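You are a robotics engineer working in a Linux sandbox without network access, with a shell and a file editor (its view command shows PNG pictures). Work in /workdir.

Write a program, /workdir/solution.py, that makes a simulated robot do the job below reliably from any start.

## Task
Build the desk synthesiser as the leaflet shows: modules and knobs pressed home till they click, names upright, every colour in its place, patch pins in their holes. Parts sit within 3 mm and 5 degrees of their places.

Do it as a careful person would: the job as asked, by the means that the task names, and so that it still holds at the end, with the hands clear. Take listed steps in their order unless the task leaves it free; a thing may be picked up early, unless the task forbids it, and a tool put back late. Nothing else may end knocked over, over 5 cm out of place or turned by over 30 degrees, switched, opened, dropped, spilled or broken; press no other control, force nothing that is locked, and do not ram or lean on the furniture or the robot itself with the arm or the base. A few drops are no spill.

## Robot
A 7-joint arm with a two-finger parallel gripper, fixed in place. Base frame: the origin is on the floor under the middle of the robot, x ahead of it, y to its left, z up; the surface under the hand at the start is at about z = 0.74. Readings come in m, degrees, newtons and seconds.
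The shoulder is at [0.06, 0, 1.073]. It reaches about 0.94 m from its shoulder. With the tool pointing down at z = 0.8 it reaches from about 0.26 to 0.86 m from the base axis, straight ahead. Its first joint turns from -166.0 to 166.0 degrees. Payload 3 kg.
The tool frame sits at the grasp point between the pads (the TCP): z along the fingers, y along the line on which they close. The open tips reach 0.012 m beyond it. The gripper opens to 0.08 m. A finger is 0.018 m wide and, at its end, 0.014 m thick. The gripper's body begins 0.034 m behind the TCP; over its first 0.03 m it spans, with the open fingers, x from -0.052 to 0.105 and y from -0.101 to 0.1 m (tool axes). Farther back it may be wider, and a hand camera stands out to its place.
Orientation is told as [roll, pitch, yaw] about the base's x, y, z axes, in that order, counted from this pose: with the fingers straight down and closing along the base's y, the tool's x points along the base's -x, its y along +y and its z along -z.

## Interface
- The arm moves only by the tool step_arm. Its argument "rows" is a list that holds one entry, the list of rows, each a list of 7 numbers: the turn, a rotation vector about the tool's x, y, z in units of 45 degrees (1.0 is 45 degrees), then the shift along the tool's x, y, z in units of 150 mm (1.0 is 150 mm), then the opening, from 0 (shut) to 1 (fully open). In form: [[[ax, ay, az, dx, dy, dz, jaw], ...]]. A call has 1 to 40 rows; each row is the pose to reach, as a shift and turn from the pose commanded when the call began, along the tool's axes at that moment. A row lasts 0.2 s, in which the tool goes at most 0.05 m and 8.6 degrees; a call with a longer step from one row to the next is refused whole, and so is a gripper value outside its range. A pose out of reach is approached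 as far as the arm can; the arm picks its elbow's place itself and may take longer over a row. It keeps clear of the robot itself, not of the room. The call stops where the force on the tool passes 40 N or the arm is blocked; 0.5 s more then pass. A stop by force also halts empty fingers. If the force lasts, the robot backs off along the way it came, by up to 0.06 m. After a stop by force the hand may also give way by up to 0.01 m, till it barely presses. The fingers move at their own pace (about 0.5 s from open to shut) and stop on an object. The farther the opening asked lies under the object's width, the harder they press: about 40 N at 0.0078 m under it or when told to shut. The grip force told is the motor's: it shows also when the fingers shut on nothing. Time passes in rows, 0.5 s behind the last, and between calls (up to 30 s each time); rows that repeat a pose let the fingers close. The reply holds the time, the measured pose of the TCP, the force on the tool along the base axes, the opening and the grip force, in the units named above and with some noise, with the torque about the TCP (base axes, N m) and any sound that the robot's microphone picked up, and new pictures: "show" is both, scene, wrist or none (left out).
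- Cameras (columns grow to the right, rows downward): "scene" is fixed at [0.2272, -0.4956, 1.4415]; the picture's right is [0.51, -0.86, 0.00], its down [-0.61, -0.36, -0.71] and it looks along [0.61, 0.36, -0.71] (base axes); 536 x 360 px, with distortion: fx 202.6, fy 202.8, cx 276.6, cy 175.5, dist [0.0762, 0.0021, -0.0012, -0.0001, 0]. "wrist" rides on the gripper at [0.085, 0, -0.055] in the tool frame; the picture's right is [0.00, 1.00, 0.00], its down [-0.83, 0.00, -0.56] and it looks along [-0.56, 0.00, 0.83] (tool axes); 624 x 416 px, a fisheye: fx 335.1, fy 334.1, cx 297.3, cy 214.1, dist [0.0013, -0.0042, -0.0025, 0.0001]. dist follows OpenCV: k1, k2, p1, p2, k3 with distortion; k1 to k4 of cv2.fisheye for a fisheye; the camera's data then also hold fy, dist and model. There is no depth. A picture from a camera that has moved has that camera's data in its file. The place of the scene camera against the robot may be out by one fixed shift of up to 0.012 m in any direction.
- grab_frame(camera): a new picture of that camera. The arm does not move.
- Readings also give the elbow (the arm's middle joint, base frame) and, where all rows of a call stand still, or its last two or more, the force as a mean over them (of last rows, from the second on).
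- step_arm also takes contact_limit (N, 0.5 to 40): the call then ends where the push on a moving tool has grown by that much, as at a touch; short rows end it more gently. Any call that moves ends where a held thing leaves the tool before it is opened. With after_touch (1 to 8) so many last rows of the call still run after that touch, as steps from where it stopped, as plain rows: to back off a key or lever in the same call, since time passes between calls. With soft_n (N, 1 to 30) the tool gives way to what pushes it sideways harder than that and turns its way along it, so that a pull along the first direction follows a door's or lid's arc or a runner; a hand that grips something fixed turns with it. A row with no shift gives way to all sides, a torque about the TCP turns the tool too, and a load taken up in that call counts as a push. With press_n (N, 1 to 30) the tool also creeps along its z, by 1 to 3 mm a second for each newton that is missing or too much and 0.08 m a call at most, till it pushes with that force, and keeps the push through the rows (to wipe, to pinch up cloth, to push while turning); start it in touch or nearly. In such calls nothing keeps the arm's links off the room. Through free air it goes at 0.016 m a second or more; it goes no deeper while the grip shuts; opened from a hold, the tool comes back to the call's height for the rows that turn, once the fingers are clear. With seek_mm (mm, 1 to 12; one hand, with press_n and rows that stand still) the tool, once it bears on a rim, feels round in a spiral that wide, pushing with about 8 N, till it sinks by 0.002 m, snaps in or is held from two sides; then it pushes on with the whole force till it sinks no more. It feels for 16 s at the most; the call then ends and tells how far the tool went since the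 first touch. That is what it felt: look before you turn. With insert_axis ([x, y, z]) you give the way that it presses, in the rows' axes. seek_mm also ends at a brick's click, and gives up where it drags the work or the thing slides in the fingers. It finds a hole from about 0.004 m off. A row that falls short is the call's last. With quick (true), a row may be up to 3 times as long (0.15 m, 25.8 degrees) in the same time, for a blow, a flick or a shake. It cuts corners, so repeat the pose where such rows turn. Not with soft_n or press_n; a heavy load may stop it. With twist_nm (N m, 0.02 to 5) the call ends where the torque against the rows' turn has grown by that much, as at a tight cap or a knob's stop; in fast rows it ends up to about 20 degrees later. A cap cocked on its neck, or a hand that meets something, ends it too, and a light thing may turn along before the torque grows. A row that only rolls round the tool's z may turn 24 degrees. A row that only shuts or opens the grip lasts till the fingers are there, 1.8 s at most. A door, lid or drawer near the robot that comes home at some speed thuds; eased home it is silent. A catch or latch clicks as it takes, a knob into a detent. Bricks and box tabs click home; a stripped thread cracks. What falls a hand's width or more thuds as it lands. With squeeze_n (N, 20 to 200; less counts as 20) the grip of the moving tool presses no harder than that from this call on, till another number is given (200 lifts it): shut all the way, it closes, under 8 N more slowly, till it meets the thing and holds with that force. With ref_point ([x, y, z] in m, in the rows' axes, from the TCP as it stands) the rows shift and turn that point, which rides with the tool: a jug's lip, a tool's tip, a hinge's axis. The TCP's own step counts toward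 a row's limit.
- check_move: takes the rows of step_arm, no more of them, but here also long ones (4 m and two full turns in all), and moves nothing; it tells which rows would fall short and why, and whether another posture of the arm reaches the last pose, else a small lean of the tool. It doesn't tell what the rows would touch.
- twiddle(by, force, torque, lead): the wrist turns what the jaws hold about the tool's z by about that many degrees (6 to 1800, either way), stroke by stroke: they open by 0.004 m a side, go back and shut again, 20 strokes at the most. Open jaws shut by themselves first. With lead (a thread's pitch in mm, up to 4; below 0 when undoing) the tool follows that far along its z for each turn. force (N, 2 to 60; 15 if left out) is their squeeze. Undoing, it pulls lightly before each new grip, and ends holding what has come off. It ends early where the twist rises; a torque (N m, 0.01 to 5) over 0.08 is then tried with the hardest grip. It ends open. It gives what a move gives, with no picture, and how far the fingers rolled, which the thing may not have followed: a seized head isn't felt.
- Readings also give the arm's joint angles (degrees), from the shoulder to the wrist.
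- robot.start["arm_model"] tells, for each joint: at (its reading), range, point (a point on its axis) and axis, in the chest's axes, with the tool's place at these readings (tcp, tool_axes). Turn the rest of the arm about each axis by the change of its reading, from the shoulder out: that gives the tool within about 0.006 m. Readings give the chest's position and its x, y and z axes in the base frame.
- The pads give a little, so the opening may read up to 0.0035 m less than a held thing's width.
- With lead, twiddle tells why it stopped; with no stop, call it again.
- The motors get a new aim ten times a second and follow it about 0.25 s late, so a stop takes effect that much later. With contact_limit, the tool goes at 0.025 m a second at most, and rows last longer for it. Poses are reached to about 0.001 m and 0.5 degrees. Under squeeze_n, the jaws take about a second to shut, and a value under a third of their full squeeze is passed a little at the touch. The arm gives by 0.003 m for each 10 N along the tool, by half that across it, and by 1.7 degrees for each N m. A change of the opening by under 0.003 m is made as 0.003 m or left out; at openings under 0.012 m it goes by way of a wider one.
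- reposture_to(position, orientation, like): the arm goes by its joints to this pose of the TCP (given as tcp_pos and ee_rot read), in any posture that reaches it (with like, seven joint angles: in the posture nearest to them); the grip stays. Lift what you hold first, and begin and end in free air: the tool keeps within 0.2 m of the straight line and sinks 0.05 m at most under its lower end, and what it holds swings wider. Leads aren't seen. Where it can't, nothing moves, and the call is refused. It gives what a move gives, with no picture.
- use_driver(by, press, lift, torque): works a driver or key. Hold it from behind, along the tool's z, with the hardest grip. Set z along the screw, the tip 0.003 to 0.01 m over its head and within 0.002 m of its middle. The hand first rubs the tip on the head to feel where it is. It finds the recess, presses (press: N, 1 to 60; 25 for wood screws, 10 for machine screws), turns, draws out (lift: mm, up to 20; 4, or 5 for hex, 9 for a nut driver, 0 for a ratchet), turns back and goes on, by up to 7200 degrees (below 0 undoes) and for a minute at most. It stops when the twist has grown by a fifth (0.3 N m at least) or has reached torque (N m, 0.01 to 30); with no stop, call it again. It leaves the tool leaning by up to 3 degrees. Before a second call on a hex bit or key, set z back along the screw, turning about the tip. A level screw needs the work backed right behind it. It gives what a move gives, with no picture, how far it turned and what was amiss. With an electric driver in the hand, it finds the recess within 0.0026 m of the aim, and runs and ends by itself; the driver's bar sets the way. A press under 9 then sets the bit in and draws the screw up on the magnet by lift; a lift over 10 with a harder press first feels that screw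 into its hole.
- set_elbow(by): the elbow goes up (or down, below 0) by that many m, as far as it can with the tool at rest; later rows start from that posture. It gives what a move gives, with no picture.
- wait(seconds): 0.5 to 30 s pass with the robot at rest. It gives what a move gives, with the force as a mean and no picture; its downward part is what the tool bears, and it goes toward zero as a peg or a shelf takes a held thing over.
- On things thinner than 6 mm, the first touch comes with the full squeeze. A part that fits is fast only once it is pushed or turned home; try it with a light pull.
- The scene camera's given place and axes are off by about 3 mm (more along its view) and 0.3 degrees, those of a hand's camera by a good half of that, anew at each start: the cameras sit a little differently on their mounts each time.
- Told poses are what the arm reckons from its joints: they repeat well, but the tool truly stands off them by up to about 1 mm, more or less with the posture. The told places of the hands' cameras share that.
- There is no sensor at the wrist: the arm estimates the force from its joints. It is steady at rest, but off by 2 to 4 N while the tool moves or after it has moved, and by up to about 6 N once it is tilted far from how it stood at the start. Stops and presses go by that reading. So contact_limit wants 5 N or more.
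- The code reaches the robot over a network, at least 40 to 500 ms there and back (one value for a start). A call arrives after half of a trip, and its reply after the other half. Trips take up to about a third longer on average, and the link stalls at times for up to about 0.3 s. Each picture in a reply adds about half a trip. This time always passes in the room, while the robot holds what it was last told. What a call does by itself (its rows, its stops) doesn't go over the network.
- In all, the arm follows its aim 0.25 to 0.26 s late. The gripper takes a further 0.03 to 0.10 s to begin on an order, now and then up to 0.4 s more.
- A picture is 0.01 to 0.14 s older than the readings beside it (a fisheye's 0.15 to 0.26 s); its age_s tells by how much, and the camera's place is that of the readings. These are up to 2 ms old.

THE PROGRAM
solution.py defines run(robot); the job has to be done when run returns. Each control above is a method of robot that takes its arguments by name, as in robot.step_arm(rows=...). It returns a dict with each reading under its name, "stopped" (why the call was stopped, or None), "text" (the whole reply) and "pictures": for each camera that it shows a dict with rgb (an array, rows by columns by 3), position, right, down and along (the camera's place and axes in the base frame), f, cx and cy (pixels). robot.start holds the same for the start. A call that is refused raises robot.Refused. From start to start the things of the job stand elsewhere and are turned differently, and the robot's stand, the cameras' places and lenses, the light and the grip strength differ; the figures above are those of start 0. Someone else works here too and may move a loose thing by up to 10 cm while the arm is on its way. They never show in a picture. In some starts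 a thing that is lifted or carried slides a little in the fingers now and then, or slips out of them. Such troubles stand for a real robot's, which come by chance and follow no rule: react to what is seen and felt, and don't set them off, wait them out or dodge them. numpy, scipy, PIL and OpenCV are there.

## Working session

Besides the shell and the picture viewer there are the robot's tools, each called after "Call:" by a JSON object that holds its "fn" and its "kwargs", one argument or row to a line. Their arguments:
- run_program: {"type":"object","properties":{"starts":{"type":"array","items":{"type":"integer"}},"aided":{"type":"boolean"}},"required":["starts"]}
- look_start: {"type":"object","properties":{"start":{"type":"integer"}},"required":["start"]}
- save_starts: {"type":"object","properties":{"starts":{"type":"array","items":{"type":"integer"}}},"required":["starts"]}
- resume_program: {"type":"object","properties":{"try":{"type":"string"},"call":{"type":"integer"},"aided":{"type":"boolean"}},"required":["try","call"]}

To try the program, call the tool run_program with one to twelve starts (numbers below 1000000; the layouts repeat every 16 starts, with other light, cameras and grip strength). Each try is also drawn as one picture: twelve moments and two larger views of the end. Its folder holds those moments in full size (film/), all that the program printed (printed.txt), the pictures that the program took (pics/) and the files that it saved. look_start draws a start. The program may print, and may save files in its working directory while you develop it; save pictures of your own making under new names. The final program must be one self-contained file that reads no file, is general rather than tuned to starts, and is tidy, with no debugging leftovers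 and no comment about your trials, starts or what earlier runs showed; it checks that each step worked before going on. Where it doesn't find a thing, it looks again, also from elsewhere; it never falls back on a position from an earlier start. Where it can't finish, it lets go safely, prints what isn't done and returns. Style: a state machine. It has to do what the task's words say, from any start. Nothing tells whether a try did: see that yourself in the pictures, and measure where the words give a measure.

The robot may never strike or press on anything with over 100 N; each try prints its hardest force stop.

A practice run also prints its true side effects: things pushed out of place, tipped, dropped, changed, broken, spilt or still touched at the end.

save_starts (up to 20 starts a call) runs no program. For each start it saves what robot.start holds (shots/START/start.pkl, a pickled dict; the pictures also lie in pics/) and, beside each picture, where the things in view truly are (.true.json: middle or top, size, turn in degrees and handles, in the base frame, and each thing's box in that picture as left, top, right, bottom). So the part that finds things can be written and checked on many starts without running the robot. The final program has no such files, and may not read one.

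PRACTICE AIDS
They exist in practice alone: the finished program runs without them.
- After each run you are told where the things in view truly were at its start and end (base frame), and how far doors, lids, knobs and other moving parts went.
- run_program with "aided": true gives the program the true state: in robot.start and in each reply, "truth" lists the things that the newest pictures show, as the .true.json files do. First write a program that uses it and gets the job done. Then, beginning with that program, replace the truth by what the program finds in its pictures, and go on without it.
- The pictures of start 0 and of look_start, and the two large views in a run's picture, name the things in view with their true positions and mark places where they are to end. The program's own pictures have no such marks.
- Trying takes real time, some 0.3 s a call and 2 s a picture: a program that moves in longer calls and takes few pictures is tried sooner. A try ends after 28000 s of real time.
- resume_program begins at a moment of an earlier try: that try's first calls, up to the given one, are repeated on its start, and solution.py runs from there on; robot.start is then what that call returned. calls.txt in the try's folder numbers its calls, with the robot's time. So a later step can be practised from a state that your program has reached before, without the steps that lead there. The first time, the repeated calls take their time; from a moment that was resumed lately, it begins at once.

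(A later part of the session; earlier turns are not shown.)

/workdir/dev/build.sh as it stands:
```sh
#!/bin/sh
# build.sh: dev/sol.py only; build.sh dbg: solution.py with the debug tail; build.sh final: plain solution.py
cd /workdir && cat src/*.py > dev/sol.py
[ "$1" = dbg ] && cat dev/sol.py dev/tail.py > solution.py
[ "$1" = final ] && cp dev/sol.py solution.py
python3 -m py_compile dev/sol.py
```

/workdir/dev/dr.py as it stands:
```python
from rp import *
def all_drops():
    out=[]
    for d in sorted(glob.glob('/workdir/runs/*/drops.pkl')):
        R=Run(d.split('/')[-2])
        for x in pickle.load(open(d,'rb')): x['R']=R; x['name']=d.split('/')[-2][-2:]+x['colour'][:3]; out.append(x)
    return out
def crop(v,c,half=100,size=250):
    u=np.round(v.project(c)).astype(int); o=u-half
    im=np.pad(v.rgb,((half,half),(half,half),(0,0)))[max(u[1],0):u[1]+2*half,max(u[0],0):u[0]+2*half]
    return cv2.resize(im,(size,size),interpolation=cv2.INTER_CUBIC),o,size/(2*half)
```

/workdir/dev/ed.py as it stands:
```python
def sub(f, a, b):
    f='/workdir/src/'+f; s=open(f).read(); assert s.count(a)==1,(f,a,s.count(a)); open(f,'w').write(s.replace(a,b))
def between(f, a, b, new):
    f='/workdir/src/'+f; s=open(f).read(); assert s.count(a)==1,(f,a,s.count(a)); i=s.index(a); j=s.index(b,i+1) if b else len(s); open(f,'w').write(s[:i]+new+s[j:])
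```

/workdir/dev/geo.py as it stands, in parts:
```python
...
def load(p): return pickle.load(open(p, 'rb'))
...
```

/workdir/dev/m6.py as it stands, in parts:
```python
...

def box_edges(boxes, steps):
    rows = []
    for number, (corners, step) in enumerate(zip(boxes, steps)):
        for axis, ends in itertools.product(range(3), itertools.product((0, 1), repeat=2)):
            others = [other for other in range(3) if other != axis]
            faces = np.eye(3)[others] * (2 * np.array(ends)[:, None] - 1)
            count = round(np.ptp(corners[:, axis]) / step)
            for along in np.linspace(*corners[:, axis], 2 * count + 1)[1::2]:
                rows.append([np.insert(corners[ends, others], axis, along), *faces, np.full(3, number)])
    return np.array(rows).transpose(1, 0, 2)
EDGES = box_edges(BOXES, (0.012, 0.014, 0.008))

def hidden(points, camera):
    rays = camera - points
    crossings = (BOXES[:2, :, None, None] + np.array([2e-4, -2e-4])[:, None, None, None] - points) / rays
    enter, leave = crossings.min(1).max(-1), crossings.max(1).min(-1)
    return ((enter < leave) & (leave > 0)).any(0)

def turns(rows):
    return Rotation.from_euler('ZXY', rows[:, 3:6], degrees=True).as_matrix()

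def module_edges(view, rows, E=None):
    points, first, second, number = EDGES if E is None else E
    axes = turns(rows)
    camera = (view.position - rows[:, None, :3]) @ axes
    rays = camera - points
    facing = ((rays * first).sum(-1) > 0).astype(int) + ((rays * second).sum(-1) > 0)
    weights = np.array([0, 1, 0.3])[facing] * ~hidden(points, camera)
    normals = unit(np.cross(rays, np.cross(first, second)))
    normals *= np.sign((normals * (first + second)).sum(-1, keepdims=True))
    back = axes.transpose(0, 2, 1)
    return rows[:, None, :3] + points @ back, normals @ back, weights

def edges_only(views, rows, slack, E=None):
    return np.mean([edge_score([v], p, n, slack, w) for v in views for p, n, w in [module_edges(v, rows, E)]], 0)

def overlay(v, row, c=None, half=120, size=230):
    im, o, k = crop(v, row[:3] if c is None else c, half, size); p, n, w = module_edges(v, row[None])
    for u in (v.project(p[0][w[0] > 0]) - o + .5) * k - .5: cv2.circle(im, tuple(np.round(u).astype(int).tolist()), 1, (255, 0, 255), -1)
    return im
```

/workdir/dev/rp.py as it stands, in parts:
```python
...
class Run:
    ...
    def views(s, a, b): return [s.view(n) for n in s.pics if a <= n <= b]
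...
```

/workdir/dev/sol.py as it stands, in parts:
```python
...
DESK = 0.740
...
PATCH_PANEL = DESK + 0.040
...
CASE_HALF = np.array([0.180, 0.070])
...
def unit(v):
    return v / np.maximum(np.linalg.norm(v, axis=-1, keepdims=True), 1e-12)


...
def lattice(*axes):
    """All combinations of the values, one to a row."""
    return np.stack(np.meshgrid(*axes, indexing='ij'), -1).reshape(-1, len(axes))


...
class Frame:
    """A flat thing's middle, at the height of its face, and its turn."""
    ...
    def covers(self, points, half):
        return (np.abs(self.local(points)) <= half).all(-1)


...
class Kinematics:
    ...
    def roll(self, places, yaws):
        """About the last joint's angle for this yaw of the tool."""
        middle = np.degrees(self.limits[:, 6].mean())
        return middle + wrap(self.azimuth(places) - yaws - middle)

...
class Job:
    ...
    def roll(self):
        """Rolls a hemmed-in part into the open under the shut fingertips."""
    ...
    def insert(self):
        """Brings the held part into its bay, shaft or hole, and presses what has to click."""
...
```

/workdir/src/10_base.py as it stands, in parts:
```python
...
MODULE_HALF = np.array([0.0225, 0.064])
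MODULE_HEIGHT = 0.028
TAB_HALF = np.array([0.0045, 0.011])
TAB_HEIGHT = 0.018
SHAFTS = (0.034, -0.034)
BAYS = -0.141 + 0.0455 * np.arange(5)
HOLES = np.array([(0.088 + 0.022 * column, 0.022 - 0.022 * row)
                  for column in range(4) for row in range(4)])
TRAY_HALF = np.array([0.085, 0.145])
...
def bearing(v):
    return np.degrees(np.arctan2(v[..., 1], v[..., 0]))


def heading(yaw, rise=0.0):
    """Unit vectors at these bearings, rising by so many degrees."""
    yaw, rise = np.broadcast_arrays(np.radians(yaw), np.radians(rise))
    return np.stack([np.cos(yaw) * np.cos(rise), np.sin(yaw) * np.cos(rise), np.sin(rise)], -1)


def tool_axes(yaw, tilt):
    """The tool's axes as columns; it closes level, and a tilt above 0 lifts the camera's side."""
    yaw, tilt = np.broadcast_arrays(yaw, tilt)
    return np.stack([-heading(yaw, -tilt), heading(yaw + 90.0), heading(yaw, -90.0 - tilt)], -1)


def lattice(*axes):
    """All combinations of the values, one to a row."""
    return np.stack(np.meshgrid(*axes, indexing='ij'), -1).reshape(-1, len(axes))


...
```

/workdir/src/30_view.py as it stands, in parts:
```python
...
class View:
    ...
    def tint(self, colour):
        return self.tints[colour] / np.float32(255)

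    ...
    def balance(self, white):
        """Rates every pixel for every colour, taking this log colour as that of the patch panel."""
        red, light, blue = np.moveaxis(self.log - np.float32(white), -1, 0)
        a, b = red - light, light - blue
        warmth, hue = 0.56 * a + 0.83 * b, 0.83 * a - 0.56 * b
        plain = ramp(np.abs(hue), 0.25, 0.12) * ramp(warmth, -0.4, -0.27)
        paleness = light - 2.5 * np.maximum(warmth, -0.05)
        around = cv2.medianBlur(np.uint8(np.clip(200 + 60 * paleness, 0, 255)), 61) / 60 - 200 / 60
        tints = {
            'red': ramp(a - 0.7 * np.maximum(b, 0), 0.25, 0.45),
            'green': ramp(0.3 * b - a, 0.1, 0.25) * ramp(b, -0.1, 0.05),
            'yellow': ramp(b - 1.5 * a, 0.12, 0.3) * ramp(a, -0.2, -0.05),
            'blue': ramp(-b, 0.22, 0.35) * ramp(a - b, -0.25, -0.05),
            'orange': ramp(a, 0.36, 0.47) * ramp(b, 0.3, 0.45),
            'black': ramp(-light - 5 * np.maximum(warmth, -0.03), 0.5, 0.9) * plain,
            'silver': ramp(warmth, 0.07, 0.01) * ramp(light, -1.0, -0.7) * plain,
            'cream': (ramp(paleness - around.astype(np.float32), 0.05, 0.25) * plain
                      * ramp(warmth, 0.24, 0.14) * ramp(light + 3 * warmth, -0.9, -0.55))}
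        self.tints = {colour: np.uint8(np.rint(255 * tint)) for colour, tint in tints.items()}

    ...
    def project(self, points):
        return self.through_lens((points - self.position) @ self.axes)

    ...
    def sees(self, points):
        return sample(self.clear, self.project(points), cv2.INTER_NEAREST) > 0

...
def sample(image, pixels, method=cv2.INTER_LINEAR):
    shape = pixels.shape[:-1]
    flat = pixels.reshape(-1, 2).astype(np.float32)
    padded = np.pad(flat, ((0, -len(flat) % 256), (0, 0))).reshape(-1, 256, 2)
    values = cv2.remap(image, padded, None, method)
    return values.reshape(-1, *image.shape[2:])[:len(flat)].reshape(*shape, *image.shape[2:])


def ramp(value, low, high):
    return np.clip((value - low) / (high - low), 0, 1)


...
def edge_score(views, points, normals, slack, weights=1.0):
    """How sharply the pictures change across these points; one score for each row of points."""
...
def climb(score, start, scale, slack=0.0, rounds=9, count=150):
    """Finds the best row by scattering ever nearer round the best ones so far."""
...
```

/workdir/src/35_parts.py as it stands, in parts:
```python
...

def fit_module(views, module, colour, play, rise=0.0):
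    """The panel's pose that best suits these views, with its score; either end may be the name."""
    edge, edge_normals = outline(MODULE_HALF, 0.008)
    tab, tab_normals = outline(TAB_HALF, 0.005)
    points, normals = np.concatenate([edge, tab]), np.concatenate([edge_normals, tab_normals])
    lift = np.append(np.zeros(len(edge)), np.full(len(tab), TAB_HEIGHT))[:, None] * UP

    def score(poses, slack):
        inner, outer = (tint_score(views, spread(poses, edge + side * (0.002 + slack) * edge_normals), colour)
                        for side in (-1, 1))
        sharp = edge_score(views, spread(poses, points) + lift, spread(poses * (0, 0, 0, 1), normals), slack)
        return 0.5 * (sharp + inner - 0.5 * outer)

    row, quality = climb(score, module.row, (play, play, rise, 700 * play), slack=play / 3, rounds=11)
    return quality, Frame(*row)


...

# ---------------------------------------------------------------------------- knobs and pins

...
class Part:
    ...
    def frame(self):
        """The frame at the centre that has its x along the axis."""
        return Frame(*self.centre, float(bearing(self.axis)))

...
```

View /workdir/v/a.png

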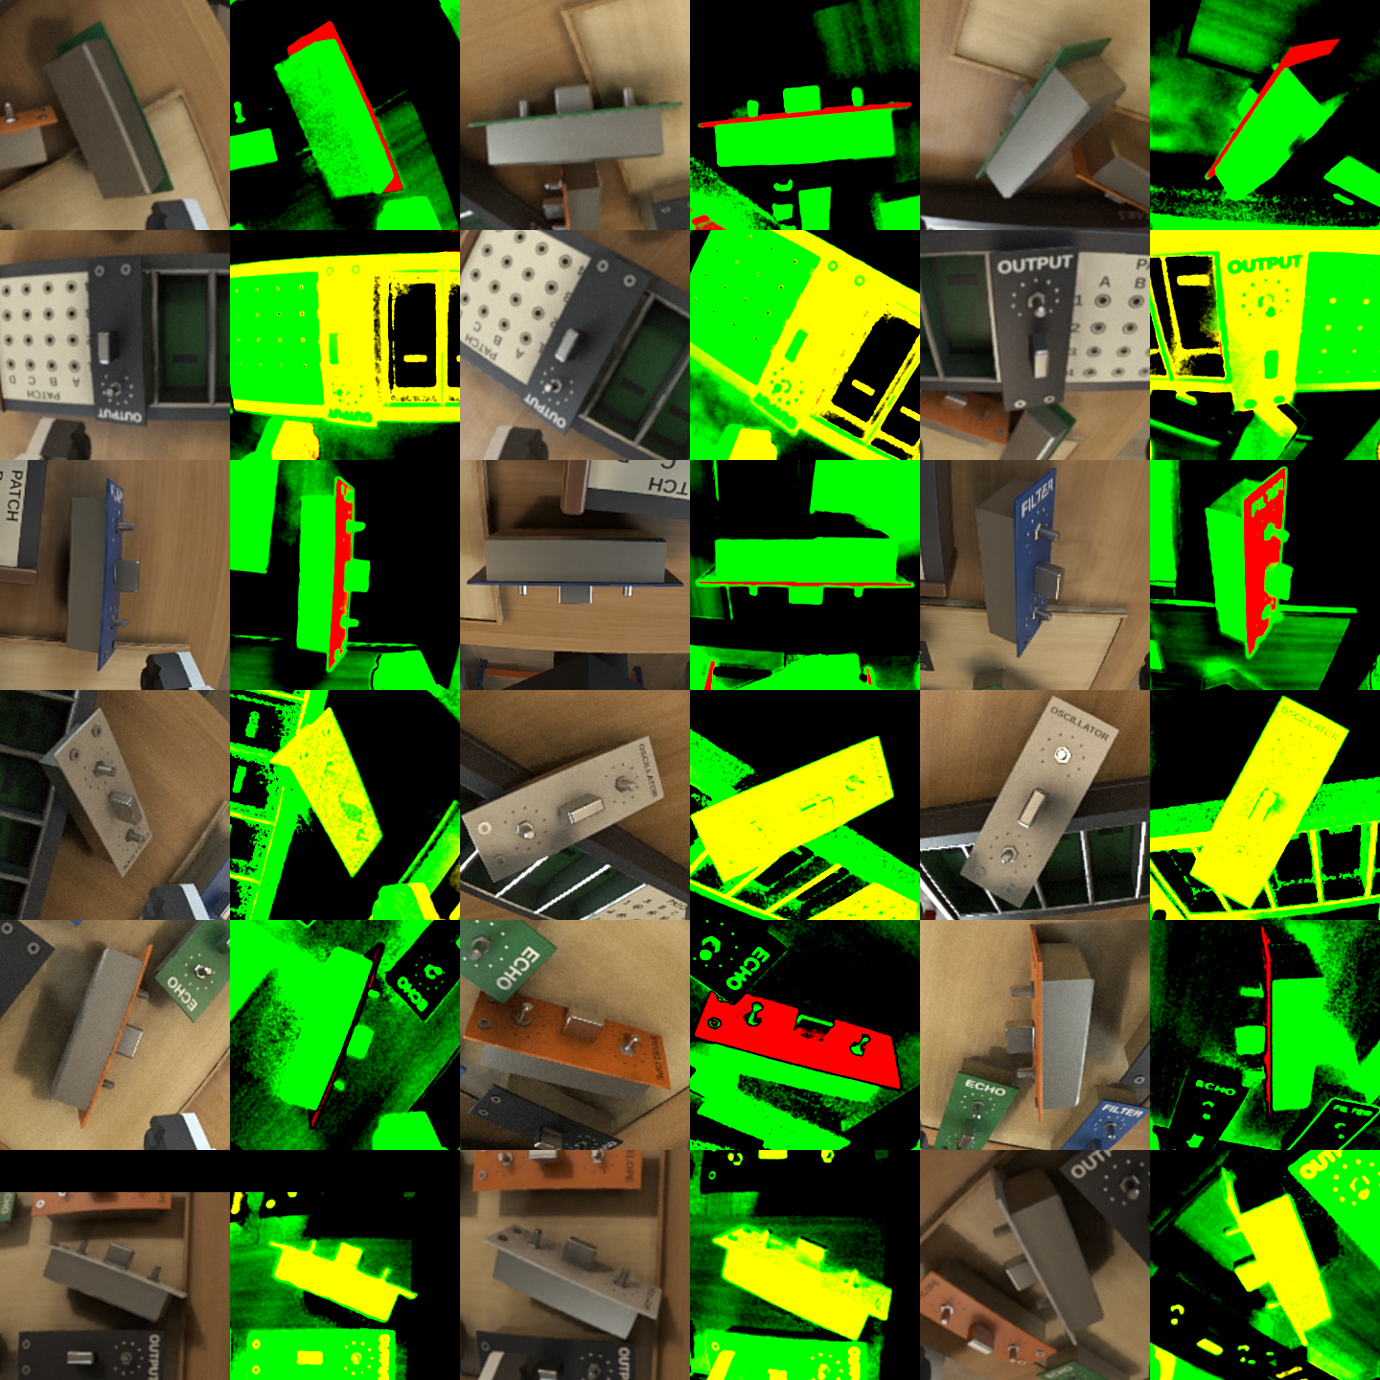

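```bash
cd /workdir/dev; python3 - <<'E'
from ed import *
sub('30_view.py',"""            'cream': (ramp""","""            'grey': ramp(warmth, 0.15, 0.06) * plain,
            'cream': (ramp""")
E
sh build.sh; cat > m7.py <<'E'
from m6 import *
import m6
BOXES = m6.BOXES = np.array([[(-0.0225, -0.064, -0.002), (0.0225, 0.064, 0.0)],
                  [(-0.0195, -0.052, -0.0273), (0.0195, 0.052, -0.002)],
                  [(-0.004, -0.0102, 0.0), (0.004, 0.0102, 0.0175)]])
EDGES = m6.EDGES = box_edges(BOXES, (0.012, 0.018, 0.008))
FACE = np.concatenate([lattice((-0.017, 0.017), np.linspace(-0.045, 0.045, 5), 0.0), lattice((-0.018, 0.0, 0.018), (-0.061, 0.061), -0.001)])
CORE = lattice((-0.014, 0.014), (-0.046, 0.0, 0.046), -0.022)

def placed(rows, points):
    return rows[:, None, :3] + points @ turns(rows).transpose(0, 2, 1)

def module_score(views, colour, rows, slack, parts=False):
    edge = count = face = faces = core = outer = 0.0
    axes = turns(rows); back = axes.transpose(0, 2, 1)
    F, C = rows[:, None, :3] + FACE @ back, rows[:, None, :3] + CORE @ back
    for view in views:
        points, normals, weights = module_edges(view, rows)
        edge = edge + edge_score([view], points, normals, slack, weights)
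        camera = (view.position - rows[:, None, :3]) @ axes
        vis = ~hidden(FACE + (0, 0, 0.0001), camera) * np.abs(unit(camera)[..., 2]) * view.sees(F)
        t = view.tint(colour)
        face, faces = face + (vis * sample(t, view.project(F))).sum(1), faces + vis.sum(1)
        rim = (EDGES[3][:, 0] == 0) * (weights == 1)
        outer = outer + (rim * sample(t, view.project(points + normals * (0.002 + slack)))).sum(1) / (rim.sum(1) + 1)
        core = core + sample(np.maximum(t, view.tint('grey')), view.project(C)).mean(1)
    n = len(views); P = np.array([edge / n, face / (faces + 0.5), core / n, outer / n])
    return P if parts else np.array([0.55, 0.25, 0.2, -0.15]) @ P

def fallen_seeds(views, colour, point, reach, case, count=150000):
    step = 0.004; random = np.random.default_rng(0)
    low = np.append(point[:2] - reach - 0.08, DESK - 0.02); shape = np.ceil(np.append([2 * reach + 0.16] * 2, 0.17) / step).astype(int)
    voxels = low + step * lattice(*map(np.arange, shape))
    panel, solid, seen = [], 0.0, 1e-6
    for view in views:
        pixels = view.project(voxels); clear = sample(view.clear, pixels, cv2.INTER_NEAREST)
        t = view.tint(colour)
        panel.append(sample(cv2.GaussianBlur(t, (0, 0), 3), pixels) * clear)
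        solid, seen = solid + clear * sample(cv2.GaussianBlur(np.maximum(t, view.tint('grey')), (0, 0), 3), pixels), seen + clear
    solid = solid / np.maximum(seen, len(views) - 2); panel = np.array(panel).T
    near = ndimage.gaussian_filter(panel.mean(1).reshape(shape), 3).ravel()
    odds = solid ** 6 * near * (np.abs(voxels - point)[:, :2] < reach).all(1) * (np.abs(voxels[:, 2] - DESK - 0.06) < 0.043)
    odds *= ~(case.covers(voxels, CASE_HALF + 0.005) & (voxels[:, 2] < PATCH_PANEL))
    def look(points):
        return np.ravel_multi_index(np.moveaxis(np.rint((points - low) / step).astype(int), -1, 0), shape, mode='clip')
    INNER = lattice((-0.015, 0.015), (-0.046, 0.0, 0.046), (-0.023, -0.004))
    SHELL = np.concatenate([lattice((-0.033, 0.033), (-0.04, 0.04), (-0.022, 0.002)), lattice((-0.012, 0.012), (-0.075, 0.075), (-0.02, 0.0)), lattice(0.0, (-0.05, 0.05), 0.02)])
    def score(rows):
        axes = turns(rows); back = axes.transpose(0, 2, 1)
        facing = np.maximum((unit(np.array([v.position for v in views]) - rows[:, None, :3]) * axes[:, None, :, 2]).sum(-1) - 0.15, 0) + 0.02
        facing /= facing.sum(1, keepdims=True)
        P = rows[:, None, :3] + FACE @ back; I = rows[:, None, :3] + INNER @ back; S = look(rows[:, None, :3] + SHELL @ back)
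        s = (panel[look(P)].mean(1) * facing).sum(1) - 0.5 * (panel[S[:, 1:16:2]].mean(1) * facing).sum(1) + solid[look(I)].mean(1) - 0.7 * solid[S].mean(1)
        return s - 100 * np.maximum(DESK + 0.001 - I[..., 2].min(1), 0)
    rows = np.column_stack([voxels[random.choice(len(odds), count, p=odds / odds.sum())], random.uniform(0, 180, count), random.normal(0, 15, count), random.normal(0, 60, count)])
    s = np.concatenate([score(r) for r in np.array_split(rows, count // 5000)])
    return rows[np.argsort(-s)], score

def err(row, gt):
    A, B = turns(np.array([row, gt])); return np.linalg.norm(row[:3] - gt[:3]) * 1000, np.degrees(np.arccos(np.clip([abs(A[:, 1] @ B[:, 1]), A[:, 2] @ B[:, 2]], -1, 1)))
E
cat > t_m7.py <<'E'
from m7 import *
from multiprocessing import Pool
D=all_drops(); GT=pickle.load(open('gt6.pkl','rb'))
def f(i):
    x=D[i]; V=x['R'].views(*x['calls']); gt=GT[x['name']]; V=V[:2]+V[4:] if len(V)>4 else V
    point=(gt[:3]+x['at'][0])/2; V=[v for v in V if v.sees(gt[None,:3])[0]]; t0=time.process_time()
    rows,score=fallen_seeds(V,x['colour'],point,0.12,Frame(*x['case'])); t1=time.process_time()
    E=[err(r,gt) for r in rows[:2000]]; ok=[k for k,e in enumerate(E) if e[0]<10 and e[1][0]<10 and e[1][1]<25]
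    R=rows[:1500]; s=module_score(V,x['colour'],R,0.003); o=np.argsort(-s); ok2=[k for k,j in enumerate(o) if j in ok]; t2=time.process_time()
    row,q=climb(lambda r,sl:module_score(V,x['colour'],r,sl),R[o[:14]],(.004,.004,.004,4,5,10),slack=.003,rounds=12); e=err(row,gt)
    return f"{x['name']} {x['truth']['tilt']:3} V{len(V)} rank {ok[:1]} n{len(ok)} rank2 {ok2[:1]} err {e[0]:.1f} {e[1].round(0)} q{q:.2f} gt{module_score(V,x['colour'],gt[None],0)[0]:.2f} {module_score(V,x['colour'],gt[None],0,True)[:,0].round(2)} t {t1-t0:.0f} {t2-t1:.0f} {time.process_time()-t2:.0f}"
with Pool(2) as p: print('\n'.join(p.map(f,range(len(D)))))
E
OMP_NUM_THREADS=1 python3 t_m7.py
```

```text
48ora   0 V4 rank [4] n16 rank2 [5] err 1.2 [0. 0.] q0.75 gt0.74 [0.57 0.97 0.93 0.02] t 1 0 1
48gre   1 V4 rank [0] n23 rank2 [0] err 0.4 [0. 1.] q0.75 gt0.75 [0.55 0.99 1.   0.  ] t 1 0 1
48bla   1 V4 rank [0] n43 rank2 [0] err 0.6 [1. 1.] q0.73 gt0.71 [0.49 0.99 1.   0.  ] t 1 0 1
49blu   5 V8 rank [0] n54 rank2 [0] err 1.2 [0. 1.] q0.71 gt0.71 [0.53 0.95 0.88 0.01] t 1 1 1
49gre   0 V3 rank [1] n24 rank2 [0] err 0.6 [1. 4.] q0.71 gt0.69 [0.53 0.96 0.78 0.  ] t 1 0 0
49bla   0 V4 rank [0] n36 rank2 [0] err 1.1 [0. 0.] q0.69 gt0.69 [0.51 0.98 1.   0.22] t 1 0 1
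50ora  84 V5 rank [0] n6 rank2 [0] err 1.0 [2. 0.] q0.61 gt0.60 [0.49 0.62 0.92 0.03] t 1 0 1
50gre 134 V6 rank [] n0 rank2 [] err 160.3 [ 70. 131.] q0.52 gt0.43 [0.49 0.   0.8  0.  ] t 1 1 1
50bla  12 V8 rank [1] n26 rank2 [0] err 0.1 [0. 0.] q0.61 gt0.61 [0.44 0.86 0.99 0.32] t 1 1 1
51blu  62 V6 rank [0] n47 rank2 [0] err 0.2 [0. 0.] q0.69 gt0.69 [0.52 0.86 0.93 0.  ] t 1 1 1
51ora  14 V7 rank [13] n23 rank2 [2] err 0.5 [1. 1.] q0.66 gt0.65 [0.58 0.78 0.7  0.  ] t 1 1 1
52ora  32 V7 rank [7] n9 rank2 [0] err 0.5 [1. 1.] q0.59 gt0.58 [0.53 0.68 0.61 0.  ] t 1 1 1
52bla   0 V1 rank [19] n7 rank2 [2] err 16.8 [10. 10.] q0.66 gt0.63 [0.48 0.95 1.   0.46] t 1 0 0
53sil  38 V7 rank [3] n6 rank2 [8] err 0.4 [0. 0.] q0.64 gt0.64 [0.47 0.95 0.81 0.13] t 1 1 1
53ora  84 V7 rank [0] n10 rank2 [0] err 0.3 [0. 1.] q0.60 gt0.61 [0.49 0.64 0.91 0.01] t 1 1 1
53gre  20 V7 rank [0] n19 rank2 [1] err 0.4 [1. 1.] q0.74 gt0.74 [0.58 0.97 0.93 0.02] t 1 1 1
53bla   0 V4 rank [4] n13 rank2 [0] err 0.1 [0. 0.] q0.67 gt0.68 [0.51 0.98 1.   0.33] t 1 0 1
55ora  11 V7 rank [0] n28 rank2 [0] err 1.0 [0. 1.] q0.63 gt0.61 [0.55 0.72 0.65 0.03] t 1 1 1
56sil  77 V8 rank [13] n12 rank2 [2] err 3.5 [5. 2.] q0.52 gt0.53 [0.45 0.56 0.85 0.17] t 1 1 1
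56blu  32 V7 rank [0] n12 rank2 [0] err 0.1 [0. 1.] q0.69 gt0.72 [0.56 0.91 0.95 0.  ] t 1 1 1
56ora  40 V7 rank [6] n10 rank2 [44] err 0.6 [0. 0.] q0.68 gt0.68 [0.53 0.88 0.85 0.03] t 1 1 1
56gre  13 V9 rank [1] n14 rank2 [0] err 0.6 [0. 1.] q0.65 gt0.65 [0.51 0.94 0.91 0.34] t 1 1 1
57blu   0 V3 rank [0] n29 rank2 [0] err 0.2 [1. 4.] q0.77 gt0.76 [0.57 0.98 1.   0.01] t 1 0 0
57bla   0 V4 rank [0] n17 rank2 [0] err 0.5 [0. 0.] q0.66 gt0.65 [0.48 0.95 1.   0.33] t 1 0 1
```

```bash
cd /workdir/dev; python3 - <<'E'
from ed import *
sub('10_base.py',"""MODULE_HEIGHT = 0.028
TAB_HALF = np.array([0.0045, 0.011])
TAB_HEIGHT = 0.018
""","""MODULE_HEIGHT = 0.028
TAB_HALF = np.array([0.0045, 0.011])
TAB_HEIGHT = 0.018
MODULE_BOXES = np.array([[(-0.0225, -0.064, -0.002), (0.0225, 0.064, 0.0)],
                         [(-0.0195, -0.052, -0.0273), (0.0195, 0.052, -0.002)],
                         [(-0.004, -0.0102, 0.0), (0.004, 0.0102, 0.0175)]])
""")
between('10_base.py','def tool_axes','def lattice','''def tool_axes(yaw, tilt, bank=0.0):
    """The tool's axes as columns; a tilt above 0 lifts the camera's side, a bank the side of its y."""
    yaw, tilt, bank = np.broadcast_arrays(yaw, tilt, bank)
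    ahead, up = heading(yaw), heading(yaw + 90.0, bank + 90.0)
    cos, sin = np.cos(np.radians(tilt))[..., None], np.sin(np.radians(tilt))[..., None]
    return np.stack([sin * up - cos * ahead, heading(yaw + 90.0, bank), -sin * ahead - cos * up], -1)


def tool_angles(axes):
    """The yaw, tilt and bank of a tool with these axes."""
    yaw, bank = bearing(axes[..., 1]) - 90.0, np.degrees(np.arcsin(axes[..., 2, 1]))
    return yaw, np.degrees(np.arctan2(axes[..., 2, 0], -axes[..., 2, 2])), bank


''')
between('35_parts.py','def fit_module','# ---------------------------------------------------------------------------- knobs','''def box_edges(boxes, steps):
    """Points along the boxes' edges, the normals of the two faces that meet there, and the boxes' numbers."""
    rows = []
    for number, (corners, step) in enumerate(zip(boxes, steps)):
        for axis, ends in itertools.product(range(3), itertools.product((0, 1), repeat=2)):
            others = [other for other in range(3) if other != axis]
            faces = np.eye(3)[others] * (2 * np.array(ends)[:, None] - 1)
            stations = np.linspace(*corners[:, axis], 2 * round(np.ptp(corners[:, axis]) / step) + 1)[1::2]
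            rows += [(np.insert(corners[ends, others], axis, along), *faces, number) for along in stations]
    return [np.array(column) for column in zip(*rows)]


MODULE_EDGES = box_edges(MODULE_BOXES, (0.012, 0.018, 0.008))
PANEL_POINTS = np.concatenate([lattice((-0.017, 0.017), np.linspace(-0.045, 0.045, 5), 0.0),
                               lattice((-0.018, 0.0, 0.018), (-0.061, 0.061), (0.0, -0.002))])
CORE_POINTS = lattice((-0.015, 0.015), (-0.046, 0.0, 0.046), (-0.023, -0.004))


def module_axes(rows):
    """A module's axes as columns, for poses given as rows of x, y, z, yaw, pitch and roll."""
    return Rotation.from_euler('ZXY', np.asarray(rows)[..., 3:], degrees=True).as_matrix()


def placed(rows, points):
    """Points of a module's frame in the room, for each of these poses."""
    return np.asarray(rows)[..., None, :3] + points @ np.swapaxes(module_axes(rows), -1, -2)


def in_sight(points, cameras):
    """Whether neither the panel nor the body hides these points; all in the module's frame."""
    walls = MODULE_BOXES[:2, :, None, None] + np.array([2e-4, -2e-4])[:, None, None, None]
    crossings = (walls - points) / (cameras - points)
    enter, leave = crossings.min(1).max(-1), crossings.max(1).min(-1)
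    return ~((enter < leave) & (leave > 0)).any(0)


def module_score(views, colour, rows, slack):
    """Rates these poses of a module by its edges, its panel's colour and its grey body."""
    points, first, second, boxes = MODULE_EDGES
    axes = module_axes(rows)
    edges, panel, core = (placed(rows, some) for some in (points, PANEL_POINTS, CORE_POINTS))
    scores, coloured, shown = [], 0.0, 0.5
    for view in views:
        tint, cameras = view.tint(colour), (view.position - rows[:, None, :3]) @ axes
        rays = cameras - points
        faces = sum((rays * normal).sum(-1) > 0 for normal in (first, second)) * in_sight(points, cameras)
        normals = unit(np.cross(rays, np.cross(first, second)))
        normals = normals * np.sign((normals * (first + second)).sum(-1, keepdims=True)) @ axes.transpose(0, 2, 1)
        rim = (faces == 1) & (boxes == 0)
        spilt = (rim * sample(tint, view.project(edges + (0.002 + slack) * normals))).sum(1) / (rim.sum(1) + 1)
        solid = sample(np.maximum(tint, view.tint('grey')), view.project(core)).mean(1)
        sharp = edge_score([view], edges, normals, slack, np.array([0.0, 1.0, 0.3])[faces])
        scores.append(0.55 * sharp + 0.2 * solid - 0.15 * spilt)
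        weights = in_sight(PANEL_POINTS, cameras) * view.sees(panel) * np.abs(unit(cameras)[..., 2])
        coloured, shown = coloured + (weights * sample(tint, view.project(panel))).sum(1), shown + weights.sum(1)
    return np.mean(scores, 0) + 0.25 * coloured / shown


def fallen_seeds(views, colour, frame, reach):
    """Rough poses, at any angle, of a module of this colour within reach of the frame."""
    step, random = 0.004, np.random.default_rng(0)
    corner = np.array([frame.x - reach - 0.08, frame.y - reach - 0.08, DESK - 0.02])
    shape = np.int32(np.array([2 * reach + 0.16, 2 * reach + 0.16, 0.17]) / step)
    cells = corner + step * lattice(*map(np.arange, shape))
    panel, solid, count = 0.0, 0.0, 0
    for view in views:
        tint, seen = view.tint(colour), view.sees(cells)
        both = cv2.GaussianBlur(np.dstack([tint, np.maximum(tint, view.tint('grey'))]), (0, 0), 3)
        both = sample(both, view.project(cells)).T * seen
        panel, solid, count = panel + both[0], solid + both[1], count + seen
    panel, solid = (total / np.maximum(count, max(2, len(views) - 2)) for total in (panel, solid))
    odds = solid ** 6 * ndimage.gaussian_filter(panel.reshape(shape), 3).ravel() + 1e-12
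    odds *= frame.covers(cells, reach) & (np.abs(cells[:, 2] - DESK - 0.06) < 0.043)
    shell = np.concatenate([lattice((-0.033, 0.033), (-0.04, 0.04), (-0.022, 0.002)),
                            lattice((-0.012, 0.012), (-0.075, 0.075), (-0.02, 0.0))])

    def share(volume, points):
        indices = np.moveaxis(np.int32((points - corner) / step + 0.5), -1, 0)
        return volume[np.ravel_multi_index(indices, shape, mode='clip')].mean(1)

    seeds = []
    for places in cells[random.choice(len(cells), (30, 5000), p=odds / odds.sum())]:
        rows = np.hstack([places, random.normal(0, (400, 15, 70), places.shape)])
        core, around = placed(rows, CORE_POINTS), placed(rows, shell)
        scores = (share(panel, placed(rows, PANEL_POINTS)) - 0.5 * share(panel, around)
                  + share(solid, core) - 0.7 * share(solid, around) - (core[..., 2].min(1) < DESK - 0.002))
        seeds.append(rows[np.argsort(-scores)[:60]])
    return np.concatenate(seeds)


def name_lead(views, row):
    """Above 0 where the name lies at the +y end of a module in this pose, else below 0."""
    strip = lattice(np.linspace(-0.005, 0.005, 21), np.linspace(0.053, 0.059, 7), 0.0)
    facing = [view for view in views if unit(view.position - row[:3]) @ module_axes(row)[:, 2] > 0.35]
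    busy = []
    for end in (1, -1):
        points = placed(row, end * strip)
        busy.append(np.mean([sample(view.log, view.project(points)).mean(1).std() + 0.01
                             for view in facing if view.sees(points).all()] or [np.nan]))
    return float(np.nan_to_num(np.log(busy[0] / busy[1])))


''')
E
sh build.sh; cat > t_m8.py <<'E'
from dr import *
from multiprocessing import Pool
D=all_drops(); GT=pickle.load(open('gt6.pkl','rb')); mode=sys.argv[1]
def err(row, gt):
    A, B = module_axes(np.array([row, gt])); return np.linalg.norm(row[:3] - gt[:3]) * 1000, np.degrees(np.arccos(np.clip([abs(A[:, 1] @ B[:, 1]), A[:, 2] @ B[:, 2]], -1, 1)))
def f(i):
    x=D[i]; V=x['R'].views(*x['calls']); gt=GT[x['name']]; case=Frame(*x['case'])
    V=V[2:4] if mode=='pair' else V[:2]+V[4:] if len(V)>4 else V
    point=(gt[:3]+x['at'][0])/2; t0=time.process_time()
    rows=fallen_seeds(V,x['colour'],Frame(*point,0),0.12); t1=time.process_time()
    def score(r,sl): return module_score(V,x['colour'],r,sl)-0.3*(case.covers(r[:,:3],CASE_HALF)&(r[:,2]<PATCH_PANEL))
    E=[err(r,gt) for r in rows]; ok=[k for k,e in enumerate(E) if e[0]<10 and e[1][0]<10 and e[1][1]<25]
    s=score(rows,0.003); o=np.argsort(-s); ok2=[k for k,j in enumerate(o) if j in ok]; t2=time.process_time()
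    row,q=climb(score,rows[o[:14]],(.004,.004,.004,4,5,10),slack=.003,rounds=12); e=err(row,gt)
    return f"{x['name']} {x['truth']['tilt']:3} V{len(V)} n{len(ok)} rank2 {ok2[:1]} err {e[0]:.1f} {e[1].round(0)} q{q:.2f} gt{score(gt[None],0)[0]:.2f} lead {name_lead(V,row):.2f} t {t1-t0:.0f} {t2-t1:.0f} {time.process_time()-t2:.0f}"
with Pool(2) as p: print('\n'.join(p.map(f,range(len(D)))))
E
OMP_NUM_THREADS=1 python3 t_m8.py pair > /tmp/a.txt;OMP_NUM_THREADS=1 python3 t_m8.py all | cut -c10- > /tmp/b.txt; paste /tmp/a.txt /tmp/b.txt
```

```text
48ora   0 V2 n10 rank2 [7] err 0.9 [0. 1.] q0.74 gt0.73 lead -1.26 t 1 0 0	 V4 n7 rank2 [0] err 2.0 [0. 0.] q0.74 gt0.73 lead 1.35 t 1 0 1
48gre   1 V2 n22 rank2 [0] err 0.2 [0. 0.] q0.75 gt0.75 lead 2.16 t 1 0 0	 V4 n22 rank2 [0] err 0.3 [1. 1.] q0.75 gt0.75 lead 2.13 t 1 0 1
48bla   1 V2 n28 rank2 [0] err 0.4 [0. 0.] q0.73 gt0.72 lead -2.25 t 1 0 0	 V4 n34 rank2 [0] err 0.8 [1. 1.] q0.73 gt0.71 lead -2.29 t 1 0 0
49blu   5 V2 n22 rank2 [1] err 1.1 [1. 5.] q0.73 gt0.72 lead 1.68 t 1 0 0	 V8 n42 rank2 [0] err 0.5 [0. 0.] q0.72 gt0.72 lead -1.40 t 1 1 1
49gre   0 V2 n12 rank2 [3] err 2.6 [1. 1.] q0.75 gt0.75 lead 1.63 t 1 0 0	 V3 n19 rank2 [0] err 0.9 [1. 4.] q0.71 gt0.71 lead 0.00 t 1 0 0
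49bla   0 V2 n23 rank2 [0] err 0.1 [1. 1.] q0.69 gt0.70 lead -2.32 t 1 0 0	 V4 n19 rank2 [0] err 1.2 [0. 0.] q0.70 gt0.69 lead 2.31 t 1 0 1
50ora  84 V2 n6 rank2 [9] err 1.2 [2. 1.] q0.63 gt0.63 lead 0.00 t 1 0 0	 V5 n6 rank2 [0] err 1.4 [0. 0.] q0.57 gt0.57 lead 2.34 t 1 1 1
50gre 134 V2 n0 rank2 [] err 156.6 [ 76. 142.] q0.55 gt0.61 lead -0.04 t 1 0 0	 V6 n0 rank2 [] err 174.0 [ 88. 123.] q0.46 gt0.66 lead -0.04 t 1 1 1
50bla  12 V2 n11 rank2 [0] err 1.6 [0. 1.] q0.67 gt0.66 lead -1.94 t 1 0 0	 V8 n16 rank2 [0] err 0.4 [0. 0.] q0.61 gt0.61 lead -1.74 t 1 1 1
51blu  62 V2 n31 rank2 [0] err 1.2 [0. 1.] q0.70 gt0.68 lead -1.72 t 1 0 0	 V6 n31 rank2 [0] err 0.2 [0. 0.] q0.68 gt0.69 lead 1.52 t 1 1 1
51ora  14 V2 n3 rank2 [21] err 5.8 [6. 6.] q0.61 gt0.68 lead -0.34 t 1 0 0	 V7 n11 rank2 [13] err 0.4 [0. 0.] q0.66 gt0.66 lead -0.97 t 1 1 1
52ora  32 V2 n0 rank2 [] err 52.0 [49. 49.] q0.49 gt0.51 lead 0.00 t 1 0 0	 V7 n5 rank2 [0] err 0.3 [1. 1.] q0.57 gt0.58 lead 1.19 t 1 1 1
52bla   0 V2 n6 rank2 [13] err 1.2 [3. 3.] q0.61 gt0.63 lead 2.60 t 1 0 0	 V3 n1 rank2 [27] err 5.0 [14. 16.] q0.52 gt0.59 lead 0.25 t 1 0 0
53sil  38 V2 n7 rank2 [1] err 0.8 [2. 2.] q0.64 gt0.66 lead 0.75 t 1 0 0	 V7 n4 rank2 [0] err 0.5 [0. 0.] q0.66 gt0.65 lead 0.34 t 1 1 1
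53ora  84 V2 n6 rank2 [0] err 0.4 [0. 1.] q0.61 gt0.61 lead 0.00 t 1 0 0	 V7 n15 rank2 [1] err 0.7 [2. 1.] q0.61 gt0.62 lead 0.24 t 1 1 1
53gre  20 V2 n8 rank2 [0] err 0.3 [1. 1.] q0.76 gt0.77 lead 1.47 t 1 0 0	 V7 n10 rank2 [0] err 0.1 [0. 1.] q0.74 gt0.74 lead 1.54 t 1 1 1
53bla   0 V2 n7 rank2 [0] err 0.1 [0. 0.] q0.69 gt0.69 lead -2.07 t 1 0 0	 V4 n11 rank2 [0] err 0.5 [1. 1.] q0.67 gt0.67 lead -1.87 t 1 0 1
55ora  11 V2 n6 rank2 [0] err 1.6 [1. 1.] q0.72 gt0.71 lead -1.24 t 1 0 0	 V7 n22 rank2 [0] err 0.7 [0. 0.] q0.63 gt0.61 lead 0.79 t 1 1 1
56sil  77 V2 n5 rank2 [43] err 82.8 [ 24. 109.] q0.53 gt0.49 lead 0.00 t 1 0 0	 V10 n20 rank2 [1] err 5.6 [1. 1.] q0.50 gt0.54 lead 0.74 t 1 1 1
56blu  32 V2 n2 rank2 [8] err 0.4 [0. 1.] q0.73 gt0.75 lead -2.07 t 1 0 0	 V7 n7 rank2 [7] err 0.4 [1. 2.] q0.69 gt0.72 lead -1.97 t 1 1 1
56ora  40 V2 n7 rank2 [272] err 0.4 [0. 1.] q0.73 gt0.72 lead -1.02 t 1 0 0	 V7 n9 rank2 [0] err 0.6 [1. 0.] q0.68 gt0.68 lead -0.51 t 1 1 1
56gre  13 V2 n5 rank2 [0] err 0.5 [1. 1.] q0.68 gt0.66 lead 2.19 t 1 0 0	 V9 n6 rank2 [0] err 0.2 [0. 1.] q0.66 gt0.66 lead -1.51 t 1 1 1
57blu   0 V2 n13 rank2 [0] err 0.2 [1. 3.] q0.76 gt0.76 lead -2.58 t 1 0 0	 V3 n15 rank2 [0] err 0.5 [0. 3.] q0.77 gt0.75 lead -2.64 t 1 0 0
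57bla   0 V2 n11 rank2 [0] err 0.5 [1. 1.] q0.67 gt0.66 lead 2.61 t 1 0 0	 V4 n16 rank2 [0] err 0.5 [0. 0.] q0.64 gt0.63 lead -2.44 t 1 0 1
```

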